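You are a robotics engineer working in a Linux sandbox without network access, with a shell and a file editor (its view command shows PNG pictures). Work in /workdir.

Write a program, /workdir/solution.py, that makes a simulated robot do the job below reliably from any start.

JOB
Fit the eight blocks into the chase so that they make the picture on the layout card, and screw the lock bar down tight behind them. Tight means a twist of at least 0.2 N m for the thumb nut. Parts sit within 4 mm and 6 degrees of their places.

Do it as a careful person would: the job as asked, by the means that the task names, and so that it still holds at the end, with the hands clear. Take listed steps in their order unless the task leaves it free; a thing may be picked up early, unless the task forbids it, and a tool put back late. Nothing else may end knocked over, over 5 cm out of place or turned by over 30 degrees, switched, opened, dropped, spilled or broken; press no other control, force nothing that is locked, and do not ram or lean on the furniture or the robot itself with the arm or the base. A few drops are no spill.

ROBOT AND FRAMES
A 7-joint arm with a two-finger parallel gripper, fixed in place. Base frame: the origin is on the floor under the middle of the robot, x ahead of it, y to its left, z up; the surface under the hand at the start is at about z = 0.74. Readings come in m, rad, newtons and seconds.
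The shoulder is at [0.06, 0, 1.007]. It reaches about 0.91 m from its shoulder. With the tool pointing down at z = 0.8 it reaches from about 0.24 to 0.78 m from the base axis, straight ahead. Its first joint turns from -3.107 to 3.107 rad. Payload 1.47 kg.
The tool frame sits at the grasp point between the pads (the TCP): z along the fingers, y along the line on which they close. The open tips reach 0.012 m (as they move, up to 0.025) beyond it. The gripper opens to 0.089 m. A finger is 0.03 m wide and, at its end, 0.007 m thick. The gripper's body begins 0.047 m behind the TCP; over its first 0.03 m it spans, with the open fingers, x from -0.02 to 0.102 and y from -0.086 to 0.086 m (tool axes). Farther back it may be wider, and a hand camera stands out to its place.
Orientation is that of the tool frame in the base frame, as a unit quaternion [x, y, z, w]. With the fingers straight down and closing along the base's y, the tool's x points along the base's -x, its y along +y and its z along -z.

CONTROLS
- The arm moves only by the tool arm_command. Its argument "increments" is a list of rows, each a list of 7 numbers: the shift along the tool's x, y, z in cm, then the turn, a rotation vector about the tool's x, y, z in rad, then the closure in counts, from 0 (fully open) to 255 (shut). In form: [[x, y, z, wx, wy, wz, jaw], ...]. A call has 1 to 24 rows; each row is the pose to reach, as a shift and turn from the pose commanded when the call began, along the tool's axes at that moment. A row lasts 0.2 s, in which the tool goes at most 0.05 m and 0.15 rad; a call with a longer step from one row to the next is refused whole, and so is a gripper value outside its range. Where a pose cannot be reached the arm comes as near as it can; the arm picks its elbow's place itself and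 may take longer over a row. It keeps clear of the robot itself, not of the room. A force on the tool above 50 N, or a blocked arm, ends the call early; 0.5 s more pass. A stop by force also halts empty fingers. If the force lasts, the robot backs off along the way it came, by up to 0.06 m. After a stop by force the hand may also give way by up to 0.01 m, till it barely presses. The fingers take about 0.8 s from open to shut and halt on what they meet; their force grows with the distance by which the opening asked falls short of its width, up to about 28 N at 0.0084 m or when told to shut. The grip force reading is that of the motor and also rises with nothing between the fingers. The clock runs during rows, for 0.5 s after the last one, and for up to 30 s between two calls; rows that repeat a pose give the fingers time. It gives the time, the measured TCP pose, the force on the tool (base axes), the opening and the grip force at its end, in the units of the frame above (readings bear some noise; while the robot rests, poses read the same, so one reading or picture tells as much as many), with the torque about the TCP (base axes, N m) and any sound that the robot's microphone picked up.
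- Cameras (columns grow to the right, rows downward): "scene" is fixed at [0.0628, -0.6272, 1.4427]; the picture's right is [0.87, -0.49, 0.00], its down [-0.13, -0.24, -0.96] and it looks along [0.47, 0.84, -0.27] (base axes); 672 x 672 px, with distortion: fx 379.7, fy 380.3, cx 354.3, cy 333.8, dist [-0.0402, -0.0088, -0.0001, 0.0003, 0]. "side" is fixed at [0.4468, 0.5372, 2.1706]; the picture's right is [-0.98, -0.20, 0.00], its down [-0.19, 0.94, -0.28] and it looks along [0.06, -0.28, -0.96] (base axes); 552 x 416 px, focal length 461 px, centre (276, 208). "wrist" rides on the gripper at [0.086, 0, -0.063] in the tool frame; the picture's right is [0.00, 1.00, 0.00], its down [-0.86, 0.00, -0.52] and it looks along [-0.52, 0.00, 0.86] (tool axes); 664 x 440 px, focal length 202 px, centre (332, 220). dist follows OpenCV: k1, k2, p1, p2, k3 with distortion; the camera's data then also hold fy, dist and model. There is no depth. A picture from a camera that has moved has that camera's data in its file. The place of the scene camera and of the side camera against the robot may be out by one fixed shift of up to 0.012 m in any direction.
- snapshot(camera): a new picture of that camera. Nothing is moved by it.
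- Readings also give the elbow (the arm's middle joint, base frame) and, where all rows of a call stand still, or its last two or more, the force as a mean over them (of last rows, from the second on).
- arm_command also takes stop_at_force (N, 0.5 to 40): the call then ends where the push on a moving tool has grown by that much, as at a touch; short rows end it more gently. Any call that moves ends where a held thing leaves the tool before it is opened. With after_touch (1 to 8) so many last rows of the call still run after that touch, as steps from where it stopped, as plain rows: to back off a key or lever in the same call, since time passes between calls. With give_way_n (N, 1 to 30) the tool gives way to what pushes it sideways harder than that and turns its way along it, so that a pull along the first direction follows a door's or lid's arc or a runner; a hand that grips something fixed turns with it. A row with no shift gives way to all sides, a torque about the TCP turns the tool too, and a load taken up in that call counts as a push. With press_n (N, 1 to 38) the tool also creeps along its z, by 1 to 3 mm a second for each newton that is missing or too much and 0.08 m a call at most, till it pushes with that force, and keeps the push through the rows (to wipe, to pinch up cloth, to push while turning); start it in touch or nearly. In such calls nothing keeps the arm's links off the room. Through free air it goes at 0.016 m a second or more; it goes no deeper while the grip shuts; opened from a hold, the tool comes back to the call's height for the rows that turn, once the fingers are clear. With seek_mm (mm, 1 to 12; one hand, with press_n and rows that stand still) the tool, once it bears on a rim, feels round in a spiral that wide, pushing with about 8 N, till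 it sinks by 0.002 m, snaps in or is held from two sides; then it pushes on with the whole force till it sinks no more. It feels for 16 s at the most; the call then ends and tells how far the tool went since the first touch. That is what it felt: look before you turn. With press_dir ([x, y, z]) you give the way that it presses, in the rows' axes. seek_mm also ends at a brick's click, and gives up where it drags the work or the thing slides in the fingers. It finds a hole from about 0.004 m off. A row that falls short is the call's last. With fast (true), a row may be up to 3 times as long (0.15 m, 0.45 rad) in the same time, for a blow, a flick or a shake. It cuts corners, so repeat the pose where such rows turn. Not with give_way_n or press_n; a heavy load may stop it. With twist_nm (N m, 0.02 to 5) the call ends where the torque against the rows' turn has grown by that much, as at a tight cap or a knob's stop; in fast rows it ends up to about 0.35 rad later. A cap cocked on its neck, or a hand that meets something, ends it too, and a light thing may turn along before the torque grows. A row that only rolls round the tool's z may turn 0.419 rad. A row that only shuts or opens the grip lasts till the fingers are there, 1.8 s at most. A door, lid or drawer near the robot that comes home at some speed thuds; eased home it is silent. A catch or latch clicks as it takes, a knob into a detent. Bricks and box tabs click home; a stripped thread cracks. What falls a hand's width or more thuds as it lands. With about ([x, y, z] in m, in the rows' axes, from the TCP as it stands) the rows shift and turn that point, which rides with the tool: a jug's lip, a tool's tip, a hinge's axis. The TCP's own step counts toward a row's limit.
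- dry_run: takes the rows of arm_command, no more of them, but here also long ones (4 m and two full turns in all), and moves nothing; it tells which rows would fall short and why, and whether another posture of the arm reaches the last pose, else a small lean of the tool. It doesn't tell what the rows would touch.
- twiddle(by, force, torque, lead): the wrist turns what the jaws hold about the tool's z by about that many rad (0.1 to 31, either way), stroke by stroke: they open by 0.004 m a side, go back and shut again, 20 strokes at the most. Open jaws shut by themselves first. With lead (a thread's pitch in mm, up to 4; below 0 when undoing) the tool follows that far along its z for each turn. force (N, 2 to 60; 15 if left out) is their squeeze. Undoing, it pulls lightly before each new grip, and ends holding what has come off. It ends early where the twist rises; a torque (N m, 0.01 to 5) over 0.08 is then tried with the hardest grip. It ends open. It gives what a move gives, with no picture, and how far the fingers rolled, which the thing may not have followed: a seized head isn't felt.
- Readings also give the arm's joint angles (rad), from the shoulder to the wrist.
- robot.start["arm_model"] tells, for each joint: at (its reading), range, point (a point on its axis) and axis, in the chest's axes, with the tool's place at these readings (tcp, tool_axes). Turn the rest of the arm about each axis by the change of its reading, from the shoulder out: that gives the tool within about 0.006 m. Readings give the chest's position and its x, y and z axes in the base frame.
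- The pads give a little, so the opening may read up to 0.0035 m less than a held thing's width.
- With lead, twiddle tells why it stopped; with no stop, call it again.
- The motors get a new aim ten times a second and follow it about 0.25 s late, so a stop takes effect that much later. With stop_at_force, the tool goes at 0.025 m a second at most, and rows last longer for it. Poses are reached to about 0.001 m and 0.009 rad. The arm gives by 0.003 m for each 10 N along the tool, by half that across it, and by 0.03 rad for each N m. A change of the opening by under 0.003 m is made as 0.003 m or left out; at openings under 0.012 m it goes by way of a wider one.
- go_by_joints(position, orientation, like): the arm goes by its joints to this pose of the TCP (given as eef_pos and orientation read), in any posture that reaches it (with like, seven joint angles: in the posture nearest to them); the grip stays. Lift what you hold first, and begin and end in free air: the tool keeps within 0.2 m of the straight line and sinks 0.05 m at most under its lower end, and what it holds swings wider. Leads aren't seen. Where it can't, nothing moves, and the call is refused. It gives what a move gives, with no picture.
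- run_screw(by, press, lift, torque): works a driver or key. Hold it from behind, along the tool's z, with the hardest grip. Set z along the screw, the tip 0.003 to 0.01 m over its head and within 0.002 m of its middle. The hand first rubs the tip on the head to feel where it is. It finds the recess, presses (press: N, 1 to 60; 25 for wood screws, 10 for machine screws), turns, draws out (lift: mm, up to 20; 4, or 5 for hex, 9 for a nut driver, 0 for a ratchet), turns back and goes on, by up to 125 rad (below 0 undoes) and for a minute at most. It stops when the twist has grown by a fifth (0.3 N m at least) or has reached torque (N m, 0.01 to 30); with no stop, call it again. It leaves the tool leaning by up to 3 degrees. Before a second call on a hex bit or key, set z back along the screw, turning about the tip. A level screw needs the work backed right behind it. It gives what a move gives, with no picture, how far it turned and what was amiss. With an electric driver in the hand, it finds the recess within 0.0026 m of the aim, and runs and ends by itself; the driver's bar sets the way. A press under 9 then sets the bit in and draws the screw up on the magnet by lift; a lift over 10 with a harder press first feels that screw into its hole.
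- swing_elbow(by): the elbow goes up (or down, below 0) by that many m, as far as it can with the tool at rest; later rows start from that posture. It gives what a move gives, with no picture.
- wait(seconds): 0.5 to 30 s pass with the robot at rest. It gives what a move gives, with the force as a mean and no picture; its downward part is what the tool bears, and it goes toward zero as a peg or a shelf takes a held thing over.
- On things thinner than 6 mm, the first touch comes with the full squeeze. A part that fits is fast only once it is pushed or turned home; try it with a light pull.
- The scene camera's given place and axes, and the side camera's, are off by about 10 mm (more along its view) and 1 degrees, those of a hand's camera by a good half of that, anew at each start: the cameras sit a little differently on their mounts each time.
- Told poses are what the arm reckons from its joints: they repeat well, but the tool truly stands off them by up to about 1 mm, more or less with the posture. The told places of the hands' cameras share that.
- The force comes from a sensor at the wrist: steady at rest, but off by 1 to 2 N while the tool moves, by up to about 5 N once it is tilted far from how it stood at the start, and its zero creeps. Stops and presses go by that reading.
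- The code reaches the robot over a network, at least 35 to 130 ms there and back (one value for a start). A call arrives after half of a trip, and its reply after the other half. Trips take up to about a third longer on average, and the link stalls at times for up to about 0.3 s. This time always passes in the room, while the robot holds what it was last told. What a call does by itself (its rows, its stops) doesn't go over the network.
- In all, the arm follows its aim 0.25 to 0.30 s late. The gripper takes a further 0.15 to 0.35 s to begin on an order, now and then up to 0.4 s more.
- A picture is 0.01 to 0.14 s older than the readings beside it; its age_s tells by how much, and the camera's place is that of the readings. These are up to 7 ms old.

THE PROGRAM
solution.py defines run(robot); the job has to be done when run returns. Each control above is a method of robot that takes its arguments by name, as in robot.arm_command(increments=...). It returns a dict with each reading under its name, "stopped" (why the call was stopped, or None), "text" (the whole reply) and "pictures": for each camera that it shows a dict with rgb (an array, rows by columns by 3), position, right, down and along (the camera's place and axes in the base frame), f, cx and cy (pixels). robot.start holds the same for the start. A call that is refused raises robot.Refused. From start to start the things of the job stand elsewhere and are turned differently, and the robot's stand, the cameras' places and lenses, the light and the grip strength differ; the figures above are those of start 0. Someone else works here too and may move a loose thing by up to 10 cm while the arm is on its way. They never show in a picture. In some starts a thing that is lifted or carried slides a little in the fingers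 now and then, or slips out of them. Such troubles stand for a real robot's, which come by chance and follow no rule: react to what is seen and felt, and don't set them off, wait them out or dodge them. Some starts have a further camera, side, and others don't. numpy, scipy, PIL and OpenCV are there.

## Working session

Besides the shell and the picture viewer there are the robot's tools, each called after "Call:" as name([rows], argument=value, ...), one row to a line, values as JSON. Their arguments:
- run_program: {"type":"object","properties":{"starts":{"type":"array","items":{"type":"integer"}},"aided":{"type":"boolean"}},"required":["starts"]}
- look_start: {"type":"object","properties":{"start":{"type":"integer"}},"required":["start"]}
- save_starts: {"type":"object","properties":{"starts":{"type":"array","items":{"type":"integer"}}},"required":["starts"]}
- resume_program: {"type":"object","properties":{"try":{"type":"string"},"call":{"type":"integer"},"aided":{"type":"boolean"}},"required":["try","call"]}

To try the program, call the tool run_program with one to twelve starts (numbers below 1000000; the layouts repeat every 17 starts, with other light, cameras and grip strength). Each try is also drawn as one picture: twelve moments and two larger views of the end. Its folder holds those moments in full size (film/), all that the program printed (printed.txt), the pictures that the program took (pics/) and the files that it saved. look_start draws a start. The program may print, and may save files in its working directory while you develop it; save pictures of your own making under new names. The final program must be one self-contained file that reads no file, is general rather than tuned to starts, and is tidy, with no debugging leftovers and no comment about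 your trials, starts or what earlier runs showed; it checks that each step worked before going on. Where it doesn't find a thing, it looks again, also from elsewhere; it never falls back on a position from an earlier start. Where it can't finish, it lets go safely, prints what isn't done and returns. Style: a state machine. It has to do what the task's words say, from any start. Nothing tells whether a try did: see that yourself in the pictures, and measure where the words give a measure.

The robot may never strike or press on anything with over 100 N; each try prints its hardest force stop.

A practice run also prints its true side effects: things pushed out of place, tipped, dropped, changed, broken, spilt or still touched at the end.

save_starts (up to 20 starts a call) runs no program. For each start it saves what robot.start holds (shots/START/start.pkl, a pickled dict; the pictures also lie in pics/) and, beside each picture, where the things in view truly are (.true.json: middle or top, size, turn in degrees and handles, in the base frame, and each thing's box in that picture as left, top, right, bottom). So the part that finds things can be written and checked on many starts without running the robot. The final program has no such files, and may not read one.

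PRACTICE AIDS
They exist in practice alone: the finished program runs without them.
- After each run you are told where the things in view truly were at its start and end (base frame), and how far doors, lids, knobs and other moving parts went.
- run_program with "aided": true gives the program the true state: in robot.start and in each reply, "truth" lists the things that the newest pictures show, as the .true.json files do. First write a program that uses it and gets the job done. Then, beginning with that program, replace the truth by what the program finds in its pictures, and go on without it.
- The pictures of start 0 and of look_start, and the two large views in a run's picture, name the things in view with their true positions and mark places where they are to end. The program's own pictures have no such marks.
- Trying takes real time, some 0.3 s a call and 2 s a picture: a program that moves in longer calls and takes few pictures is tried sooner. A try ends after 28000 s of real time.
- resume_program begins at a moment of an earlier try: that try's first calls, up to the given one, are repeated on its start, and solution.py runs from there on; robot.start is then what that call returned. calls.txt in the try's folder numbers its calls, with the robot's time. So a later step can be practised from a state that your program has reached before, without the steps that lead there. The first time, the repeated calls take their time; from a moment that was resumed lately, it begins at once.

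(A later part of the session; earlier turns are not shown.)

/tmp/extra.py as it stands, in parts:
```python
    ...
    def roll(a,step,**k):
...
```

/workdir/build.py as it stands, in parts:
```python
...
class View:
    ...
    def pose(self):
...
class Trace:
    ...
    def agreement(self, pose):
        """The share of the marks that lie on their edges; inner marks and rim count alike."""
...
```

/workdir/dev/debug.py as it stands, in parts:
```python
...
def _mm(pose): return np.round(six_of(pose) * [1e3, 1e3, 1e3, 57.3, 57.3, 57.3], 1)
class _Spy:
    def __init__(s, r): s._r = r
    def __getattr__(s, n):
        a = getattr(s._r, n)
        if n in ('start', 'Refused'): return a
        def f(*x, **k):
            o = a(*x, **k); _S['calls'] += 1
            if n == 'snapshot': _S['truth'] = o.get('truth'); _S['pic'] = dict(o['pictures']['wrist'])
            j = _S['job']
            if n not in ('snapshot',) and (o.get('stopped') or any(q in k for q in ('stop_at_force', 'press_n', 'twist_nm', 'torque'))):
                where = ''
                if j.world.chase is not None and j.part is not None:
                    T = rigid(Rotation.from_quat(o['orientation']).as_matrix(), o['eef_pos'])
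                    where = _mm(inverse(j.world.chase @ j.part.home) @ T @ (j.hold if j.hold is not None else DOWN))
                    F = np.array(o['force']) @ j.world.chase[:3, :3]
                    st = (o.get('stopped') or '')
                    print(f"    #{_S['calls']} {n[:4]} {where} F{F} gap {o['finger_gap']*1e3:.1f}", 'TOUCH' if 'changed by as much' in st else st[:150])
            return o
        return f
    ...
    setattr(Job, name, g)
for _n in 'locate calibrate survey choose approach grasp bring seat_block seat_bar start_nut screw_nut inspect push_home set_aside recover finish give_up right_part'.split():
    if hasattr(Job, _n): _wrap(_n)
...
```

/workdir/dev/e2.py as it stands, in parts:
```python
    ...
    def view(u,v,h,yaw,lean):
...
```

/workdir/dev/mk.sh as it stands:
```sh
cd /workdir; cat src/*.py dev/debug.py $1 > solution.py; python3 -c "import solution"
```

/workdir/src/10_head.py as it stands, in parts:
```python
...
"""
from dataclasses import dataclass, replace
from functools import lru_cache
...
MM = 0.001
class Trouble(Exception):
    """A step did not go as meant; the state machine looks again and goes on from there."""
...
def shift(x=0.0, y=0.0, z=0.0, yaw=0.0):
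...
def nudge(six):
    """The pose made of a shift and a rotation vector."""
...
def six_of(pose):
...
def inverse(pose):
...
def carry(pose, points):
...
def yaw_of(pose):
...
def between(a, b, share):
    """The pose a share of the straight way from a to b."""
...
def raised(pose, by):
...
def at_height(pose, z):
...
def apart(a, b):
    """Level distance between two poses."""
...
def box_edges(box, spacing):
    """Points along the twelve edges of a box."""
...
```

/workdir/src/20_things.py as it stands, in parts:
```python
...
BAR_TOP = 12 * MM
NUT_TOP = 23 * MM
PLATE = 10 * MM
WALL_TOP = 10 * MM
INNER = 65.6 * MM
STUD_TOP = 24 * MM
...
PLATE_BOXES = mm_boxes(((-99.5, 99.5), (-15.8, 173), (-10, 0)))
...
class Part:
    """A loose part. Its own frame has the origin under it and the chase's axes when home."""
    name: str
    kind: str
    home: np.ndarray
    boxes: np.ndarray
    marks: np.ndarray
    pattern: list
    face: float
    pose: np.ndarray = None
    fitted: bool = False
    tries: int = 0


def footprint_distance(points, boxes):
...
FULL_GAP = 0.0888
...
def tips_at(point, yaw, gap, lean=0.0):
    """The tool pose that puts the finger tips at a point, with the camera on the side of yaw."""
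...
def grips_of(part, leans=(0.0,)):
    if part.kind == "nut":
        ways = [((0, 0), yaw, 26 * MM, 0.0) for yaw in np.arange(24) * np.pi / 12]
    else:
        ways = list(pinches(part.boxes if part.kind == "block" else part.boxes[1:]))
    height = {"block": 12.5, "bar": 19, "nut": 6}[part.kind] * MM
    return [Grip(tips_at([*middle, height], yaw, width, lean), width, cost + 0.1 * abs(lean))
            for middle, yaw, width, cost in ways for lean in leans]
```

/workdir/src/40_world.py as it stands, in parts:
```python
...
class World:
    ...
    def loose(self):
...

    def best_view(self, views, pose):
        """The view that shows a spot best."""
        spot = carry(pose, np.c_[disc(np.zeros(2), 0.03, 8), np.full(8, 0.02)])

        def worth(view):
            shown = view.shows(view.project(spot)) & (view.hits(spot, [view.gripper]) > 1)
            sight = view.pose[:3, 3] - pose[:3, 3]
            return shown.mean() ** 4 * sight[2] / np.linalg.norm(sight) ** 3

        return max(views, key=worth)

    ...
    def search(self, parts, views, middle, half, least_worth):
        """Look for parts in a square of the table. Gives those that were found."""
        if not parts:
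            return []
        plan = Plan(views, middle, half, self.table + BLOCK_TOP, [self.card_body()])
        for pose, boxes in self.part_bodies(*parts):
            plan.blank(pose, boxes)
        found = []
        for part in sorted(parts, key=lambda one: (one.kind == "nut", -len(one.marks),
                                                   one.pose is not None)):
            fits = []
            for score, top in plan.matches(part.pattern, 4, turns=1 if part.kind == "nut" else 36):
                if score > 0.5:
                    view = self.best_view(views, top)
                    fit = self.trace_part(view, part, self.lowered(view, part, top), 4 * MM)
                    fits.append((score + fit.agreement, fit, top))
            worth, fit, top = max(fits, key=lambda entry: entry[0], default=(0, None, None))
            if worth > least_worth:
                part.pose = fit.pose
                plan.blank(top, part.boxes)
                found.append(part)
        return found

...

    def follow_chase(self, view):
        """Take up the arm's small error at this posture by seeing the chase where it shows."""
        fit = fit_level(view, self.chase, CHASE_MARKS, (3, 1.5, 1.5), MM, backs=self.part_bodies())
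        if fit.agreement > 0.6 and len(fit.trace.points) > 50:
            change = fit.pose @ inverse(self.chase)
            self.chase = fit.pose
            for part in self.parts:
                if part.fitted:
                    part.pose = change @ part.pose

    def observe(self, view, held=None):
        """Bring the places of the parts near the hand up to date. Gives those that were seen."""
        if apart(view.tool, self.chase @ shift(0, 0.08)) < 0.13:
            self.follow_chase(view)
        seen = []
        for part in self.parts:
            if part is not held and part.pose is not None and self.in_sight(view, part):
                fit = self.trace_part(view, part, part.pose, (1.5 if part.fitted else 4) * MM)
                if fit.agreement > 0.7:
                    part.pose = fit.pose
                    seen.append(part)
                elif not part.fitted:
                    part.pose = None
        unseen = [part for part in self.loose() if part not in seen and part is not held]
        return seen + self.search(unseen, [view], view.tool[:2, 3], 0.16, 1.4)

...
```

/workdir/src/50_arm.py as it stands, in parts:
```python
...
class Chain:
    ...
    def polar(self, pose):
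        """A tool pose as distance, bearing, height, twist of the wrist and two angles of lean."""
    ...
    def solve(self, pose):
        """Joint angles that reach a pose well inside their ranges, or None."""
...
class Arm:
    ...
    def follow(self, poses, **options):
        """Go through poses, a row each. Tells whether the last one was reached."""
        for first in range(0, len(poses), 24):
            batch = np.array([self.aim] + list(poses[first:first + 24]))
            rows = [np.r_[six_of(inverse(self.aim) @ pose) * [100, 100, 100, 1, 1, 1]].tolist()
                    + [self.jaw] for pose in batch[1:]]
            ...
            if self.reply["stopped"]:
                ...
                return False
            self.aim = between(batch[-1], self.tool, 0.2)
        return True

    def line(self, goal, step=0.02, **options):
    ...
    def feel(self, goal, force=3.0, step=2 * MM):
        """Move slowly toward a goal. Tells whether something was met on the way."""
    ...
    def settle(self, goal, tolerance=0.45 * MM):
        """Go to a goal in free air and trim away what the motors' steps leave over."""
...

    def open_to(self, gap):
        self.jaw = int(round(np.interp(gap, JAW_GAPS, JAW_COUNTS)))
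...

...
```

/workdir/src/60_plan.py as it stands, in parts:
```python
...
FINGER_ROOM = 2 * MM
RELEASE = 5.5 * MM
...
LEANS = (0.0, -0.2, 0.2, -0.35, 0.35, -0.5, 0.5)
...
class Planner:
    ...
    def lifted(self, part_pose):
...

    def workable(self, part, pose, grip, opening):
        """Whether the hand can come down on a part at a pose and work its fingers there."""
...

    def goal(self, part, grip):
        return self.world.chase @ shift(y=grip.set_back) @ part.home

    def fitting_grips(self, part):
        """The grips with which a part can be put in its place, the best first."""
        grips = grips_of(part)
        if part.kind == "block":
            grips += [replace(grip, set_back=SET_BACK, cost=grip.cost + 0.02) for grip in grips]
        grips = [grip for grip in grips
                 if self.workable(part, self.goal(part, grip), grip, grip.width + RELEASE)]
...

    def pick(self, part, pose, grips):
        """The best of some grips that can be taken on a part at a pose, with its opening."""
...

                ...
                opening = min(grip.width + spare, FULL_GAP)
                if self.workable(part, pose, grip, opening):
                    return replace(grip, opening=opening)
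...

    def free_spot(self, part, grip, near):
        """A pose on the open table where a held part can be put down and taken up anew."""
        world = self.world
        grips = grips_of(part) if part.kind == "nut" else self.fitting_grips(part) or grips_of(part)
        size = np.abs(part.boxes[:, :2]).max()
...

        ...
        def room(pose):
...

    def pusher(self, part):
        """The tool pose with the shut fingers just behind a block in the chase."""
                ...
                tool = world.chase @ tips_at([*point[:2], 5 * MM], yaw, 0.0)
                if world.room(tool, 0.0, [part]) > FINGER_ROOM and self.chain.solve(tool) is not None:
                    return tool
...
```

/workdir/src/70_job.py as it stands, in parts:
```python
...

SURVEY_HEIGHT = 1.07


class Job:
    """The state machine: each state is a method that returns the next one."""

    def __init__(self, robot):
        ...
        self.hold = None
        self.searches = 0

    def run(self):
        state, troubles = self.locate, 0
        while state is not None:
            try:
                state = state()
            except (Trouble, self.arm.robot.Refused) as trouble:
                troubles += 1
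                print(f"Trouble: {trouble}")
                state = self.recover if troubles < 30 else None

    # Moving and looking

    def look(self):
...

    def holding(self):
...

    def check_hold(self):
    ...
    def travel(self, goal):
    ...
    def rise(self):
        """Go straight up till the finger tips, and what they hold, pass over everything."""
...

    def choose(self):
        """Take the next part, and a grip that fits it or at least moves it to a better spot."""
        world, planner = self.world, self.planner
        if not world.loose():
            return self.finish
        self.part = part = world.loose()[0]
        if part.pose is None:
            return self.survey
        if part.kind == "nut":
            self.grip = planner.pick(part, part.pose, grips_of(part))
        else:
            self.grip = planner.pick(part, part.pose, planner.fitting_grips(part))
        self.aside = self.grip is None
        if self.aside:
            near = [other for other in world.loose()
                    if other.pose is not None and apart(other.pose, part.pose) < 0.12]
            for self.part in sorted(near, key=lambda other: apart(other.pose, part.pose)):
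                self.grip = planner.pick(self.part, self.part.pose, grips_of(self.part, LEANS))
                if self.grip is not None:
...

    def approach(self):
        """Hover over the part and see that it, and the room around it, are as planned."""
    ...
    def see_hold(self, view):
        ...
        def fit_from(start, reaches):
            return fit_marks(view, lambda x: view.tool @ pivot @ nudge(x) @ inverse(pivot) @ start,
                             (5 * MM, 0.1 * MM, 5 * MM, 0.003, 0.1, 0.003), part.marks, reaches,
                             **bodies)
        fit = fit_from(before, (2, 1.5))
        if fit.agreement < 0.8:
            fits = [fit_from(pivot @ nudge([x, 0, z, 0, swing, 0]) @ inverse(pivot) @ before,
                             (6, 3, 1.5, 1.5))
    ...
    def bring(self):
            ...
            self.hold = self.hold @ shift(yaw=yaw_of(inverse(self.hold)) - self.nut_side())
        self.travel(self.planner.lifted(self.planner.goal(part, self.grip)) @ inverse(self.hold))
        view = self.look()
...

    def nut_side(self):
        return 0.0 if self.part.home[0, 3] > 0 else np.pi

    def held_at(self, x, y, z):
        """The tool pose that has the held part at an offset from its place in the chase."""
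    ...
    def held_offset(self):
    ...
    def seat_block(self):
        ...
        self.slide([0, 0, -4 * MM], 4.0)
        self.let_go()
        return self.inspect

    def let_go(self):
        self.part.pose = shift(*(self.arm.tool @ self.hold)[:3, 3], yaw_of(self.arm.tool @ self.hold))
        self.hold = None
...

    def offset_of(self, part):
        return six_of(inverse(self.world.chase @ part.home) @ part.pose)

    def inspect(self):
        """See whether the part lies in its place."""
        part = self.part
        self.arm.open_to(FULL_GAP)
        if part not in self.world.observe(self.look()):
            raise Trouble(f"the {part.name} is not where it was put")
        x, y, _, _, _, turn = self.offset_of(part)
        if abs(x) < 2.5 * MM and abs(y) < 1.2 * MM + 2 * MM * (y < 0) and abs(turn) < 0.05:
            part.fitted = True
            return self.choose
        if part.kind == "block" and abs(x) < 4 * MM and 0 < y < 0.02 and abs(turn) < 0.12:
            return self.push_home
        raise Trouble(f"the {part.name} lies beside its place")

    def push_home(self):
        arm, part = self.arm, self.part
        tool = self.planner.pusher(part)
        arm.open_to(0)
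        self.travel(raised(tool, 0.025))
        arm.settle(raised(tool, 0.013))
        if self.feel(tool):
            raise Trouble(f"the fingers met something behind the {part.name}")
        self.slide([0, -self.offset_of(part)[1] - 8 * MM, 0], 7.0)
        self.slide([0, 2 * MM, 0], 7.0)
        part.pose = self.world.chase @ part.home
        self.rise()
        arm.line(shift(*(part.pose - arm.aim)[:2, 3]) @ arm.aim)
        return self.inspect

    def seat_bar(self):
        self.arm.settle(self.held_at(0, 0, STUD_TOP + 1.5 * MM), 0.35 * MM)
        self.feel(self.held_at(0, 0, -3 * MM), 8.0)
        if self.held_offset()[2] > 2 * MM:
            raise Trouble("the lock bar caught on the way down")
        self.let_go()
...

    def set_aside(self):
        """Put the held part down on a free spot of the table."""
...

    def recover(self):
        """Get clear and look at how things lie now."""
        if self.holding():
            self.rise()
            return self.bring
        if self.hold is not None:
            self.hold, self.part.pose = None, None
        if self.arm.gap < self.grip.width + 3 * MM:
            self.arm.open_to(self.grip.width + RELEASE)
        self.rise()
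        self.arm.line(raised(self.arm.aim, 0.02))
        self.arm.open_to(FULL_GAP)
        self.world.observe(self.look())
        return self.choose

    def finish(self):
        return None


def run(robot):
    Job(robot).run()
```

View /workdir/view/a.png

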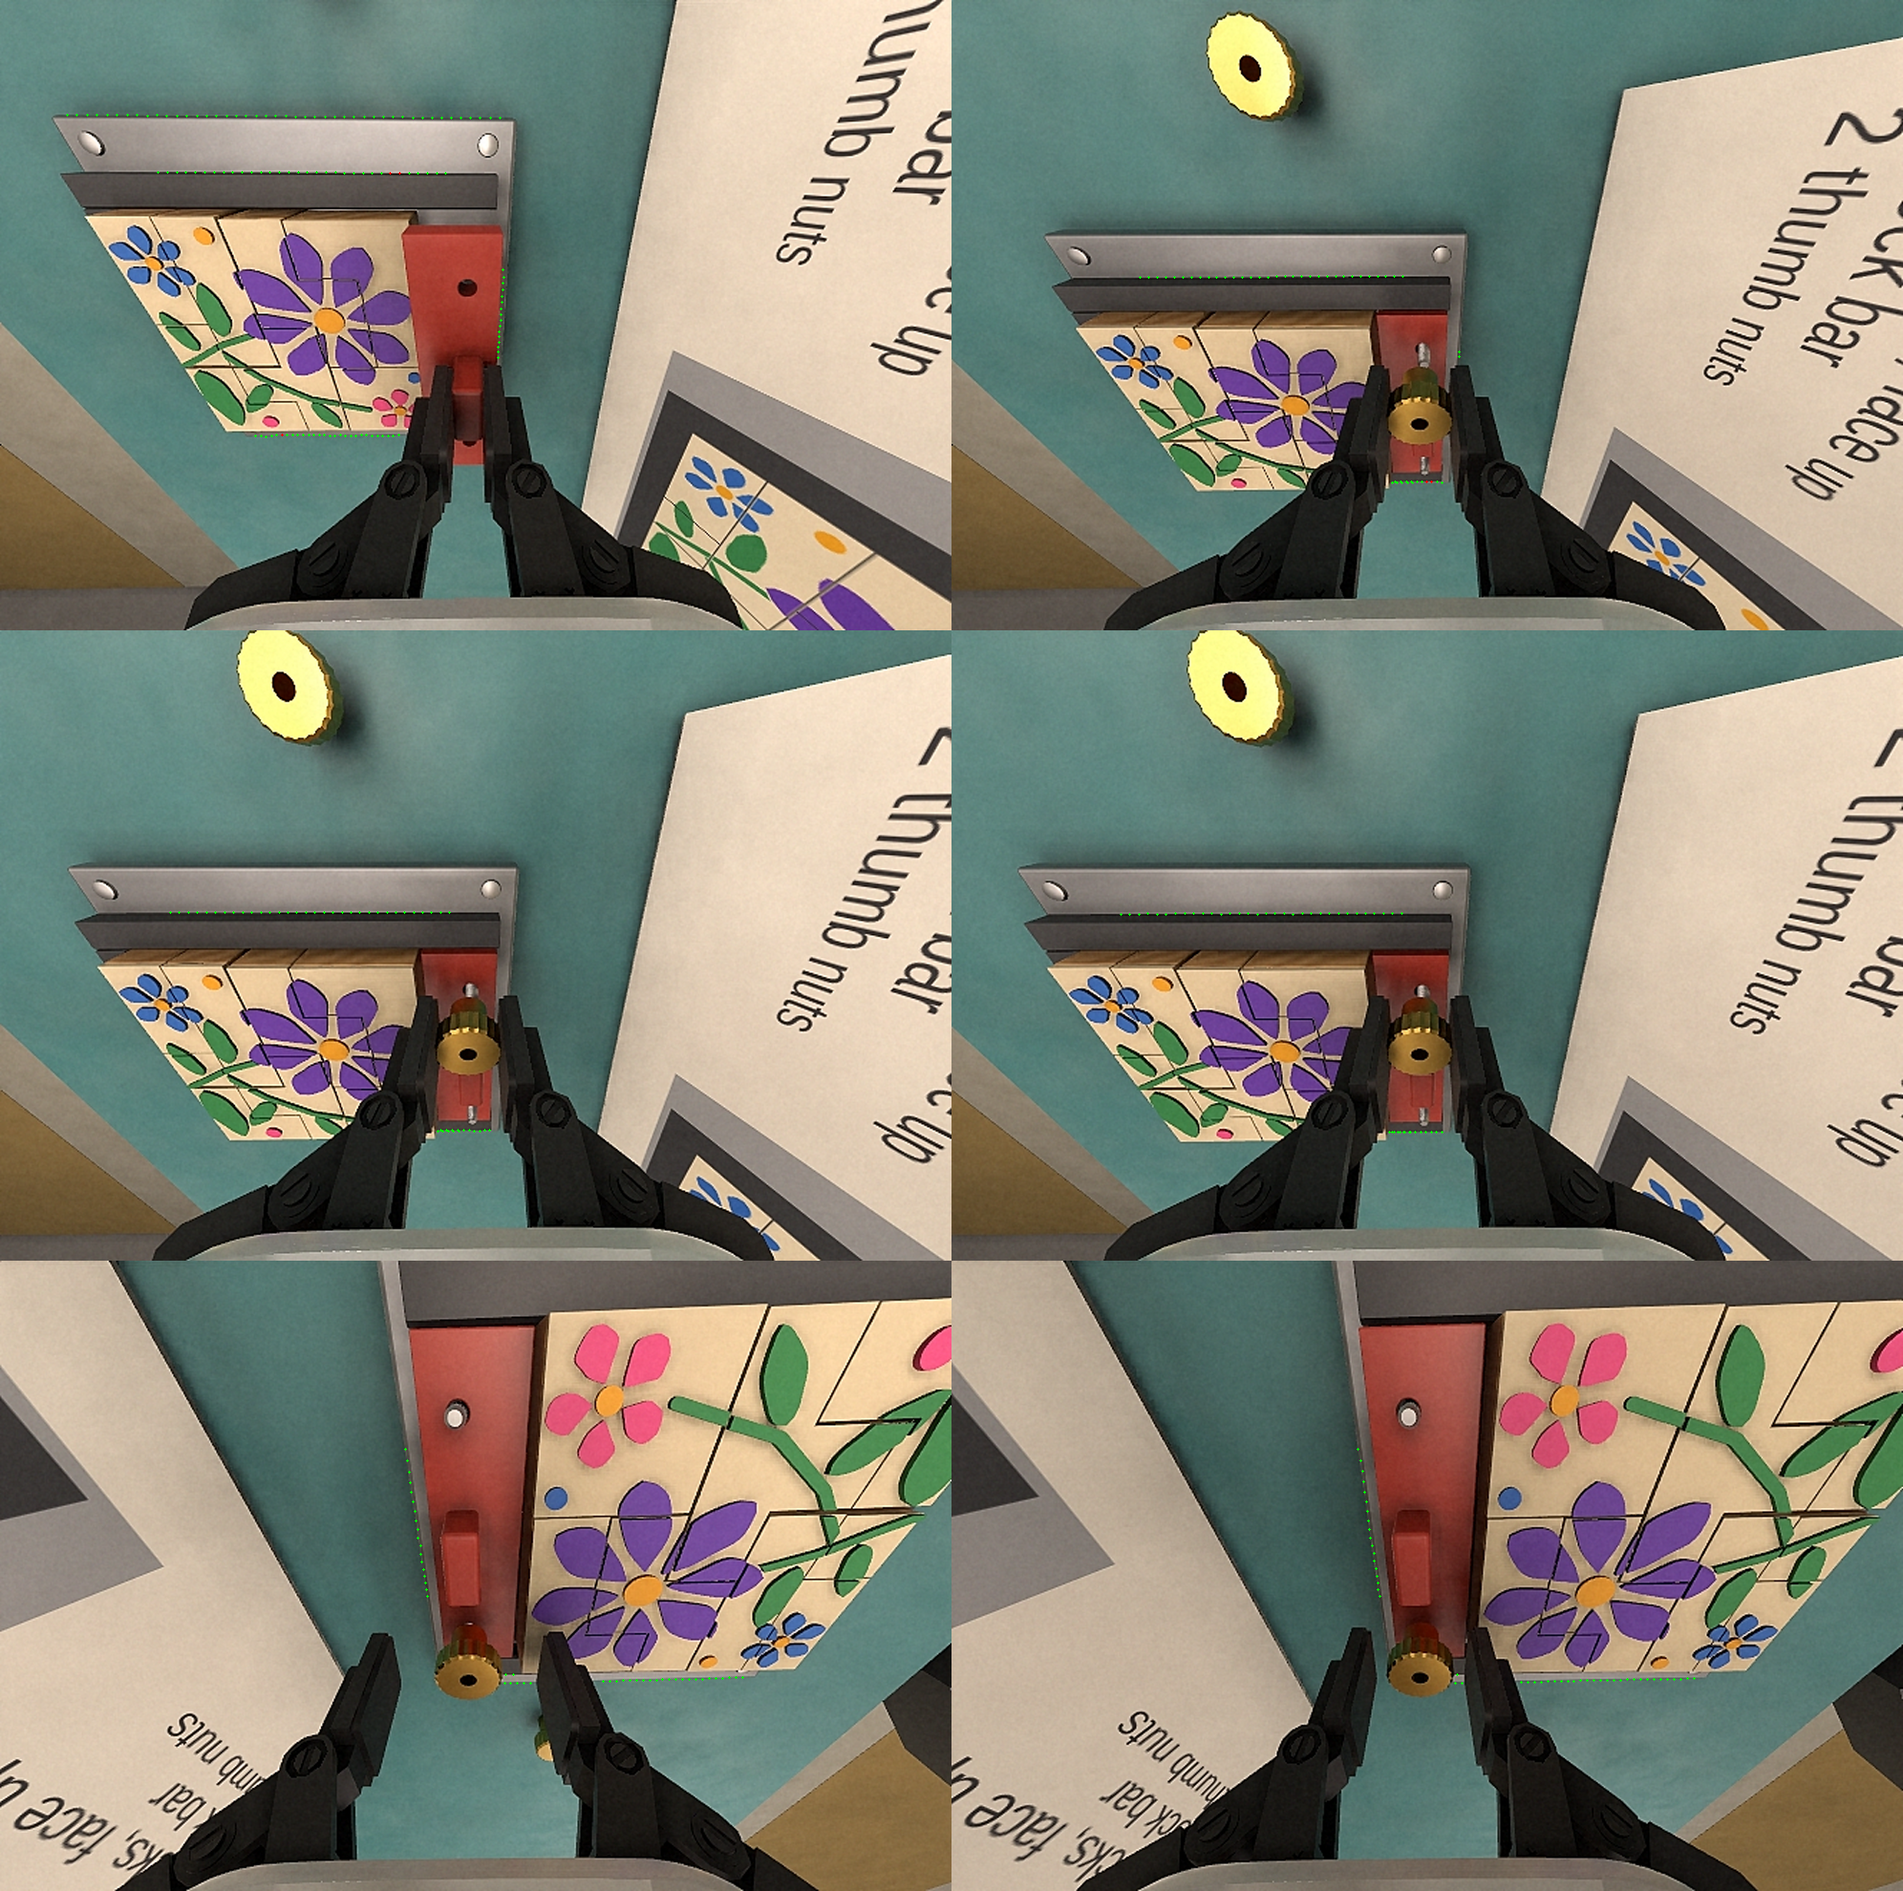

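```bash
cd /workdir && python3 - <<'E'
def sub(p,a,b,cnt=1):
    s=open(p).read(); assert a in s,(p,a); open(p,'w').write(s.replace(a,b,cnt))
def cut(p,a,b,new=''):
    s=open(p).read(); i=s.index(a); j=s.index(b,i); open(p,'w').write(s[:i]+new+s[j:])
sub('src/20_things.py','"nut": 6}','"nut": 8}')
sub('src/20_things.py','NUT_TOP = 23 * MM\n','NUT_TOP = 23 * MM\nNUT_WIDTH = 25.6 * MM\n')
sub('src/20_things.py','yaw, 26 * MM, 0.0)','yaw, NUT_WIDTH, 0.0)')
cut('src/40_world.py','    def follow_chase','    def observe')
cut('src/40_world.py','        if apart(view.tool, self.chase @ shift(0, 0.08))','        seen = []')
sub('src/40_world.py','''    def best_view(''','''    def offset_of(self, part):
        """The shift and the turn by which a part lies off its place."""
        return six_of(inverse(self.chase @ part.home) @ part.pose)

    def lag_of(self, part):
        """How far the hindmost corner of a part still has to go toward the closed end."""
        corners = box_edges(np.stack([part.boxes[..., 0].min(0), part.boxes[..., 1].max(0)], 1), 1)
        return (carry(nudge(self.offset_of(part)), corners) - corners)[:, 1].max()

    def in_place(self, part):
        offset = np.abs(self.offset_of(part))
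        return offset[:3].max() < 2.8 * MM and (part.kind == "nut" or offset[3:].max() < 0.06)

    def in_chase(self, part):
        points = carry(inverse(self.chase) @ part.pose, part.boxes.mean(2))
        return footprint_distance(points, PLATE_BOXES).min() < 0

    def best_view(''')
sub('src/50_arm.py','''            self.aim = between(batch[-1], self.tool, 0.2)
''','''            free = np.abs(self.force * [1, 1, 0.6]).max() < 1.5
            self.aim = between(batch[-1], self.tool, 0.2 * free)
''')
sub('src/50_arm.py','''    def open_to(''','''    def roll(self, angle, step, **options):
        """Turn about the tool's z. Tells whether the turn went all the way."""
        count = int(abs(angle) / step) + 1
        return self.follow([self.aim @ shift(yaw=angle * (row + 1) / count)
                            for row in range(count)], **options)

    def open_to(''')
sub('src/60_plan.py','''    def pusher(''','''    def twister(self, nut, yaw):
        """The tool pose that has the finger tips round the head of a nut on its stud."""
        return self.world.chase @ nut.home @ tips_at([0, 0, 16 * MM], yaw, NUT_WIDTH)

    def stroke(self, nut):
        """The widest run of hand yaws over which a nut on its stud can be turned."""
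        runs = [[]]
        for yaw in np.radians(np.arange(-90, 270, 5)):
            tool = self.twister(nut, yaw)
            if (self.world.room(tool, NUT_WIDTH + RELEASE, [nut]) > FINGER_ROOM
                    and self.reaches(tool)):
                runs[-1].append(yaw)
            else:
                runs.append([])
        widest = max(runs, key=len)
        if len(widest) < 5:
            raise Trouble(f"no room to turn the {nut.name}")
        return widest[0], widest[-1]

    def pusher(''')
cut('src/60_plan.py','    def workable','    def goal','''    def reaches(self, tool):
        return abs(self.chain.polar(tool)[3]) < 2.7 and self.chain.solve(tool) is not None

    def workable(self, part, pose, grip, opening, left_out=()):
        """Whether the hand can come down on a part at a pose and work its fingers there."""
        tool = pose @ grip.tool
        return (all(self.world.room(tool, gap, [part, *left_out]) > FINGER_ROOM
                    for gap in (opening, (opening + grip.width) / 2, grip.width))
                and self.reaches(tool) and self.reaches(self.lifted(pose) @ grip.tool))

''')
sub('src/60_plan.py','FINGER_ROOM and self.chain.solve(tool) is not None:','FINGER_ROOM and self.reaches(tool):')
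sub('src/60_plan.py','def pick(self, part, pose, grips):','def pick(self, part, pose, grips, left_out=()):')
sub('src/60_plan.py','if self.workable(part, pose, grip, opening):','if self.workable(part, pose, grip, opening, left_out):')
sub('src/60_plan.py','''        grips = grips_of(part)
        if part.kind == "block":''','''        grips = grips_of(part)
        if part.kind == "nut":
            return grips
        if part.kind == "block":''')
sub('src/60_plan.py','grips_of(part) if part.kind == "nut" else self.fitting_grips','self.fitting_grips')
J='src/70_job.py'
sub(J,'SURVEY_HEIGHT = 1.07\n','''SURVEY_HEIGHT = 1.07
MOST_TRIES = 16
MOST_TROUBLES = 40
SEATED, TIGHT, FIRM = 0.12, 0.23, 0.32  # twists on a thumb nut, N m
''')
cut(J,'    def run(self)','    # Moving','''    def run(self):
        state, troubles = self.locate, 0
        while state is not None:
            try:
                state = state()
            except (Trouble, self.arm.robot.Refused) as trouble:
                troubles += 1
                print(f"Trouble: {trouble}")
                state = self.recover if troubles < MOST_TROUBLES else self.finish

''')
cut(J,'    def choose(self)','    def approach','''    def choose(self):
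        """Take the next part, and a grip that fits it or at least moves it to a better spot."""
        world, planner = self.world, self.planner
        if not world.loose() or world.loose()[0].tries >= MOST_TRIES:
            return self.finish
        self.part = part = world.loose()[0]
        part.tries += 1
        if part.pose is None:
            return self.survey
        strays = [other for other in world.loose()[1:]
                  if other.pose is not None and world.in_chase(other)]
        self.grip = None if strays else planner.pick(part, part.pose, planner.fitting_grips(part))
        self.aside = self.grip is None
        if self.aside:
            self.part, self.grip = planner.clearing(strays[-1] if strays else part)
        return self.approach

''')
sub('src/60_plan.py','''    def free_spot(''','''    def clearing(self, part):
        """The part, or else a neighbour that keeps the fingers from it, with a grip to move it."""
        def grip_on(one, left_out=()):
            return self.pick(one, one.pose, grips_of(one, LEANS), left_out)

        near = [other for other in self.world.parts if other.pose is not None
                and other is not part and apart(other.pose, part.pose) < 0.11]
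        near.sort(key=lambda other: (other.fitted, apart(other.pose, part.pose)))
        for one in chain([part], (other for other in near if grip_on(part, [other])), near):
            grip = grip_on(one)
            if grip is not None and not (one.fitted and one.kind == "nut"):
                return one, grip
        raise Trouble(f"the fingers cannot get at the {part.name}")

    def free_spot(''')
sub('src/60_plan.py','in chain([part]','in itertools.chain([part]')
sub('src/10_head.py','from dataclasses','import itertools\nfrom dataclasses')
sub(J,'''        part.pose = fit.pose
        self.hold = inverse(arm.tool)''','''        part.pose, part.fitted = fit.pose, False
        self.hold = inverse(arm.tool)''')
sub(J,"(5 * MM, 0.1 * MM, 5 * MM, 0.003, 0.1, 0.003)","(2 * MM, 0.1 * MM, 3 * MM, 0.003, 0.02, 0.003)")
sub(J,'''        if fit.agreement < 0.8:
            fits''','''        if fit.trace.agreement(view.tool @ before) > max(0.7, fit.agreement - 0.1):
            fit.pose = view.tool @ before
        elif fit.agreement < 0.8:
            fits''')
cut(J,'        if part.kind == "nut":\n            self.hold = self.hold @','        self.travel(self.planner.lifted(self.planner.goal','''        if part.kind == "nut":
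            yaw = np.mean(self.planner.stroke(part))
            self.hold = self.hold @ shift(yaw=yaw_of(inverse(self.hold)) - yaw)
''')
cut(J,'    def nut_side','    def held_at')
cut(J,'    def offset_of','    def push_home','''    def inspect(self):
        """See whether the part lies in its place."""
        arm, world, part = self.arm, self.world, self.part
        arm.line(at_height(arm.aim, part.pose[2, 3] + 0.07) @ shift(-0.01))
        if world.room(arm.aim, FULL_GAP) > FINGER_ROOM:
            arm.open_to(FULL_GAP)
        if part not in world.observe(self.look()):
            raise Trouble(f"the {part.name} is not where it was put")
        x, y, z, _, _, turn = np.abs(world.offset_of(part))
        if (part.kind == "block" and world.lag_of(part) > (0.8 + 0.3 * self.pushes) * MM
                and self.pushes < 4 and max(x, z) < 4 * MM and y < 0.025 and turn < 0.15):
            return self.push_home
        if not world.in_place(part):
            raise Trouble(f"the {part.name} lies beside its place")
        part.fitted = True
        left = [other.kind for other in world.loose()]
        return self.choose if part.kind in left or part.kind == "bar" else self.review

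    def review(self):
        """See from both sides that all that was fitted still lies in its place."""
        world = self.world
        unseen = [part for part in world.parts if part.fitted]
        for x, yaw in ((-0.01, 0), (0.01, np.pi)):
            if unseen:
                self.travel(world.chase @ tips_at([x, 0.09, 0.06], yaw, FULL_GAP))
                self.arm.open_to(FULL_GAP)
                seen = world.observe(self.look())
                unseen = [part for part in unseen if not (part in seen and world.in_place(part))]
        for part in unseen:
            print(f"The {part.name} has left its place.")
            part.fitted, part.pose = False, None
        return self.choose

''')
sub(J,'''        tool = self.planner.pusher(part)
''','''        tool = self.planner.pusher(part)
        self.pushes += 1
''')
sub(J,'self.travel(raised(tool, 0.025))\n        arm.settle(raised(tool, 0.013))','self.travel(raised(tool, 0.03))\n        arm.settle(raised(tool, 0.021), 0.7 * MM)')
sub(J,'-self.offset_of(part)[1] - 8 * MM','-self.world.lag_of(part) - 9 * MM')
sub(J,'        self.searches = 0\n','        self.searches = 0\n        self.pushes = 0\n')
sub(J,'''        self.let_go()
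        return self.inspect

    def let_go''','''        self.let_go()
        self.pushes = 0
        return self.inspect

    def let_go''')
cut(J,'    def seat_bar','    def set_aside','''    def lower_on_studs(self):
        """Lower the held part over the studs, feeling for them if it lands on their tops."""
        arm, top = self.arm, STUD_TOP - self.part.home[2, 3]
        arm.settle(self.held_at(0, 0, top + 2 * MM), 0.35 * MM)
        self.feel(self.held_at(0, 0, -3 * MM), 7.0)
        if self.held_offset()[2] > top - 3.5 * MM:
            arm.follow([arm.aim] * 2, press_n=8, seek_mm=3)
            self.check_hold()
        return self.held_offset()[2]

    def seat_bar(self):
        if self.lower_on_studs() > 2.5 * MM:
            raise Trouble("the lock bar caught on the way down")
        self.let_go()
        return self.inspect

    def start_nut(self):
        if self.lower_on_studs() > STUD_TOP - BAR_TOP - 3.5 * MM:
            raise Trouble(f"the {self.part.name} did not go on its stud")
        self.part.pose, self.hold = self.arm.tool @ self.hold, None
        return self.screw_nut

    def screw_nut(self):
        """Run the nut down stroke by stroke, then tighten it slowly by its twist."""
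        arm, nut = self.arm, self.part
        end, begin = self.planner.stroke(nut)
        trim = np.zeros(2)

        def stroke(angle, step, twist):
            """Take a new grip and turn. Tells whether the nut held against that twist."""
            arm.open_to(NUT_WIDTH + RELEASE)
            tool = shift(*trim) @ self.planner.twister(nut, (begin + end + angle) / 2)
            arm.roll(yaw_of(inverse(arm.aim) @ tool), 0.35)
            arm.line(tool)
            idle = arm.force
            arm.open_to(0)
            if abs(arm.gap - NUT_WIDTH) > 2 * MM:
                raise Trouble(f"the {nut.name} is not on its stud")
            held = not arm.roll(angle, step, twist_nm=twist)
            trim[:] = np.clip(trim + 0.06 * MM * (arm.force - idle)[:2], -2 * MM, 2 * MM)
            return held and "torque" in arm.reply["stopped"]

        short, stalls = min(0.6, begin - end), 0
        for _ in range(int(9 * 2 * np.pi / (begin - end))):
            if stroke(begin - end, 0.22, SEATED):
                stalls += 1
                nut.tight = stroke(short, 0.04, TIGHT) and stroke(short, 0.04, TIGHT)
                if nut.tight or stalls > 5:
                    break
            else:
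                stalls = 0
        stroke(short, 0.04, FIRM)
        nut.pose = self.world.chase @ nut.home
        arm.open_to(NUT_WIDTH + RELEASE)
        self.rise()
        return self.inspect

''')
sub('src/20_things.py','    tries: int = 0','    tight: bool = False\n    tries: int = 0')
cut(J,'    def recover(self)','def run(robot)','''    def recover(self):
        """Get clear and look at how things lie now."""
        arm, world = self.arm, self.world
        if self.grip is None:
            return self.locate
        if self.holding():
            self.rise()
            self.part.tries += 1
            return self.set_aside if self.aside or self.part.tries % 4 == 0 else self.bring
        if self.hold is not None:
            self.hold, self.part.pose = None, None
        elif arm.reply["gripper_force"] > 10 and arm.gap > 3 * MM:
            arm.open_to(arm.gap + RELEASE)
        arm.line(at_height(arm.aim, max(arm.aim[2, 3], world.table + 0.1)), 0.008)
        arm.open_to(FULL_GAP)
        world.observe(self.look())
        return self.choose

    def finish(self):
        """Put down what is held, take the hand away and tell how far the job got."""
        arm, world = self.arm, self.world
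        try:
            if self.holding():
                self.feel(at_height(arm.aim, world.table))
                self.let_go()
            self.hold = None
            arm.open_to(arm.gap + RELEASE)
            arm.line(at_height(arm.aim, SURVEY_HEIGHT))
        except (Trouble, arm.robot.Refused) as trouble:
            print(f"Trouble: {trouble}")
        undone = [f"the {part.name} is not {'tight' if part.fitted else 'in its place'}"
                  for part in world.parts
                  if not part.fitted or (part.kind == "nut" and not part.tight)]
        print("Not done: " + "; ".join(undone) if undone else "Done: the forme is locked up.")


''')
sub(J,'if self.grip is None:\n            return self.locate','if self.part is None:\n            return self.locate')
D='dev/debug.py'
sub(D,"class _Spy:","_out = open('dbg.txt', 'w') if __name__ != 'solution' else None; _print = print\ndef print(*a):\n    _print(*a, file=_out, flush=True)\n    if str(a[0]).startswith(('Trouble', 'CRASH', 'Done', 'Not done', 'The ', 'cpu')): _print(*a)\nclass _Spy:")
sub(D,"_S['pic'] = dict(o['pictures']['wrist'])","_S['pic'] = dict(o['pictures']['wrist']); _S['pic']['rgb'] = cv2.imencode('.jpg', np.uint8(_S['pic']['rgb']), [cv2.IMWRITE_JPEG_QUALITY, 98, cv2.IMWRITE_JPEG_SAMPLING_FACTOR, cv2.IMWRITE_JPEG_SAMPLING_FACTOR_444])[1].ravel()")
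sub(D,"'TOUCH' if","'TWIST%s' % k['twist_nm'] if 'torque grew' in st else 'TOUCH' if")
sub(D,"finish give_up","finish review")
E
cat > dev/ed.py <<'E'
def sub(p,a,b,cnt=1):
    s=open(p).read(); assert a in s,(p,a); open(p,'w').write(s.replace(a,b,cnt))
def cut(p,a,b,new=''):
    s=open(p).read(); i=s.index(a); j=s.index(b,i) if b else len(s); open(p,'w').write(s[:i]+new+s[j:])
import glob
H,T,V,W,A,P,J=[glob.glob('/workdir/src/%d_*.py'%n)[0] for n in (10,20,30,40,50,60,70)];D='/workdir/dev/debug.py'
E
sh dev/mk.sh
```

```text
(no output)
```

Call:
run_program(starts=[17,23,22], aided=true)

```text
start 17: the program ran to its end; ended at 1020 s after 794 calls; force stops 1, the hardest at 50 N; side effects: none; picture: runs/015_start17/film.png
truly, at the start (base frame, m): hook block middle [0.611, 0.019, 0.752], turned 33.0 degrees; large square block middle [0.249, 0.435, 0.752], turned 43.0 degrees; zigzag block middle [0.636, 0.189, 0.752], turned 7.0 degrees; branch block middle [0.318, 0.321, 0.752], turned 92.0 degrees; long block middle [0.334, 0.568, 0.752], turned 135.0 degrees; corner block middle [0.396, 0.442, 0.752], turned 124.0 degrees; short block middle [0.593, 0.106, 0.752], turned -62.0 degrees; small square block middle [0.736, 0.133, 0.752], turned -120.0 degrees; lock bar middle [0.819, -0.151, 0.757], turned 135.0 degrees; thumb nut middle [0.45, 0.557, 0.751], turned 94.0 degrees; thumb nut middle [0.23, 0.544, 0.751], turned 162.0 degrees; layout card middle [0.733, 0.392, 0.873], turned -54.0 degrees
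truly, at the end (base frame, m): hook block middle [0.526, 0.324, 0.762], turned -48.0 degrees; large square block middle [0.571, 0.277, 0.762], turned -48.0 degrees; zigzag block middle [0.507, 0.307, 0.762], turned -48.0 degrees; branch block middle [0.523, 0.252, 0.762], turned -47.0 degrees; long block middle [0.478, 0.282, 0.762], turned -48.0 degrees; corner block middle [0.513, 0.225, 0.762], turned -48.0 degrees; short block middle [0.45, 0.275, 0.762], turned -48.0 degrees; small square block middle [0.476, 0.246, 0.762], turned -48.0 degrees; lock bar middle [0.577, 0.337, 0.767], turned -48.0 degrees; thumb nut middle [0.45, 0.557, 0.751], turned 94.0 degrees; thumb nut middle [0.551, 0.372, 0.773], turned 47.0 degrees; layout card middle [0.733, 0.392, 0.873], turned -54.0 degrees
Trouble: the short block has been moved
Trouble: the left thumb nut is not where it was put
Trouble: the lock bar slipped out of the fingers
Trouble: the lock bar slipped out of the fingers
Trouble: the lock bar slipped out of the fingers
Trouble: the lock bar slipped out of the fingers
Trouble: the lock bar slipped out of the fingers
Trouble: the lock bar slipped out of the fingers
Not done: the lock bar is not in its place; the left thumb nut is not in its place; the right thumb nut is not in its place
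cpu 32 views 106

start 23: the program ran to its end; ended at 963 s after 738 calls; force stops 0; side effects: none; picture: runs/015_start23/film.png
truly, at the start (base frame, m): hook block middle [0.567, 0.07, 0.752], turned 89.0 degrees; large square block middle [0.16, 0.534, 0.752], turned 51.0 degrees; zigzag block middle [0.531, 0.27, 0.752], turned 46.0 degrees; branch block middle [0.205, 0.434, 0.752], turned -29.0 degrees; long block middle [0.311, 0.629, 0.752], turned 134.0 degrees; corner block middle [0.348, 0.473, 0.752], turned 156.0 degrees; short block middle [0.423, 0.137, 0.752], turned 134.0 degrees; small square block middle [0.648, 0.137, 0.752], turned 64.0 degrees; lock bar middle [0.704, -0.015, 0.757], turned 106.0 degrees; thumb nut middle [0.197, 0.629, 0.751], turned 51.0 degrees; thumb nut middle [0.24, 0.774, 0.751], turned 172.0 degrees
truly, at the end (base frame, m): hook block middle [0.438, 0.405, 0.762], turned -50.0 degrees; large square block middle [0.481, 0.355, 0.762], turned -50.0 degrees; zigzag block middle [0.419, 0.389, 0.762], turned -50.0 degrees; branch block middle [0.432, 0.332, 0.762], turned -50.0 degrees; long block middle [0.389, 0.364, 0.762], turned -50.0 degrees; corner block middle [0.421, 0.306, 0.762], turned -50.0 degrees; short block middle [0.361, 0.358, 0.762], turned -50.0 degrees; small square block middle [0.386, 0.328, 0.762], turned -50.0 degrees; lock bar middle [0.489, 0.414, 0.767], turned -50.0 degrees; thumb nut middle [0.197, 0.629, 0.751], turned 51.0 degrees; thumb nut middle [0.465, 0.451, 0.773], turned -124.0 degrees; layout card middle [0.565, 0.554, 0.873], turned -55.0 degrees
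Trouble: the left thumb nut is not where it was put
Trouble: the fingers cannot get at the left thumb nut
Trouble: the fingers cannot get at the left thumb nut
Trouble: the fingers cannot get at the left thumb nut
Trouble: the fingers cannot get at the left thumb nut
Trouble: the fingers cannot get at the left thumb nut
Not done: the left thumb nut is not in its place; the right thumb nut is not in its place
cpu 60 views 116

start 22: the program ran to its end; ended at 861 s after 661 calls; force stops 0; side effects: none; picture: runs/015_start22/film.png
truly, at the start (base frame, m): hook block middle [0.547, -0.234, 0.752], turned 63.0 degrees; large square block middle [0.424, 0.438, 0.752], turned 25.0 degrees; zigzag block middle [0.672, -0.008, 0.752], turned 43.0 degrees; branch block middle [0.474, 0.262, 0.752], turned -86.0 degrees; long block middle [0.627, 0.417, 0.752], turned 164.0 degrees; corner block middle [0.68, 0.292, 0.752], turned 120.0 degrees; short block middle [0.477, -0.031, 0.752], turned 169.0 degrees; small square block middle [0.629, -0.145, 0.752], turned -177.0 degrees; lock bar middle [0.669, -0.319, 0.757], turned 37.0 degrees; thumb nut middle [0.553, 0.601, 0.751], turned 136.0 degrees; thumb nut middle [0.361, 0.42, 0.751], turned -98.0 degrees
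truly, at the end (base frame, m): hook block middle [0.587, 0.149, 0.762], turned -80.0 degrees; large square block middle [0.6, 0.085, 0.762], turned -79.0 degrees; zigzag block middle [0.562, 0.145, 0.762], turned -80.0 degrees; branch block middle [0.546, 0.089, 0.762], turned -79.0 degrees; long block middle [0.524, 0.138, 0.762], turned -80.0 degrees; corner block middle [0.524, 0.071, 0.762], turned -79.0 degrees; short block middle [0.497, 0.147, 0.762], turned -80.0 degrees; small square block middle [0.503, 0.109, 0.762], turned -80.0 degrees; lock bar middle [0.636, 0.134, 0.776], turned -80.0 degrees; thumb nut middle [0.633, 0.176, 0.779], turned -36.0 degrees; thumb nut middle [0.361, 0.42, 0.751], turned -98.0 degrees; layout card middle [0.871, 0.21, 0.873], turned -75.0 degrees
Trouble: the left thumb nut is not where it was put
Trouble: the fingers met something on the way down to the lock bar
Trouble: the lock bar slipped out of the fingers
Trouble: the fingers met something on the way down to the lock bar
Trouble: the lock bar slipped out of the fingers
Not done: the lock bar is not in its place; the left thumb nut is not in its place; the right thumb nut is not in its place
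cpu 40 views 121
```

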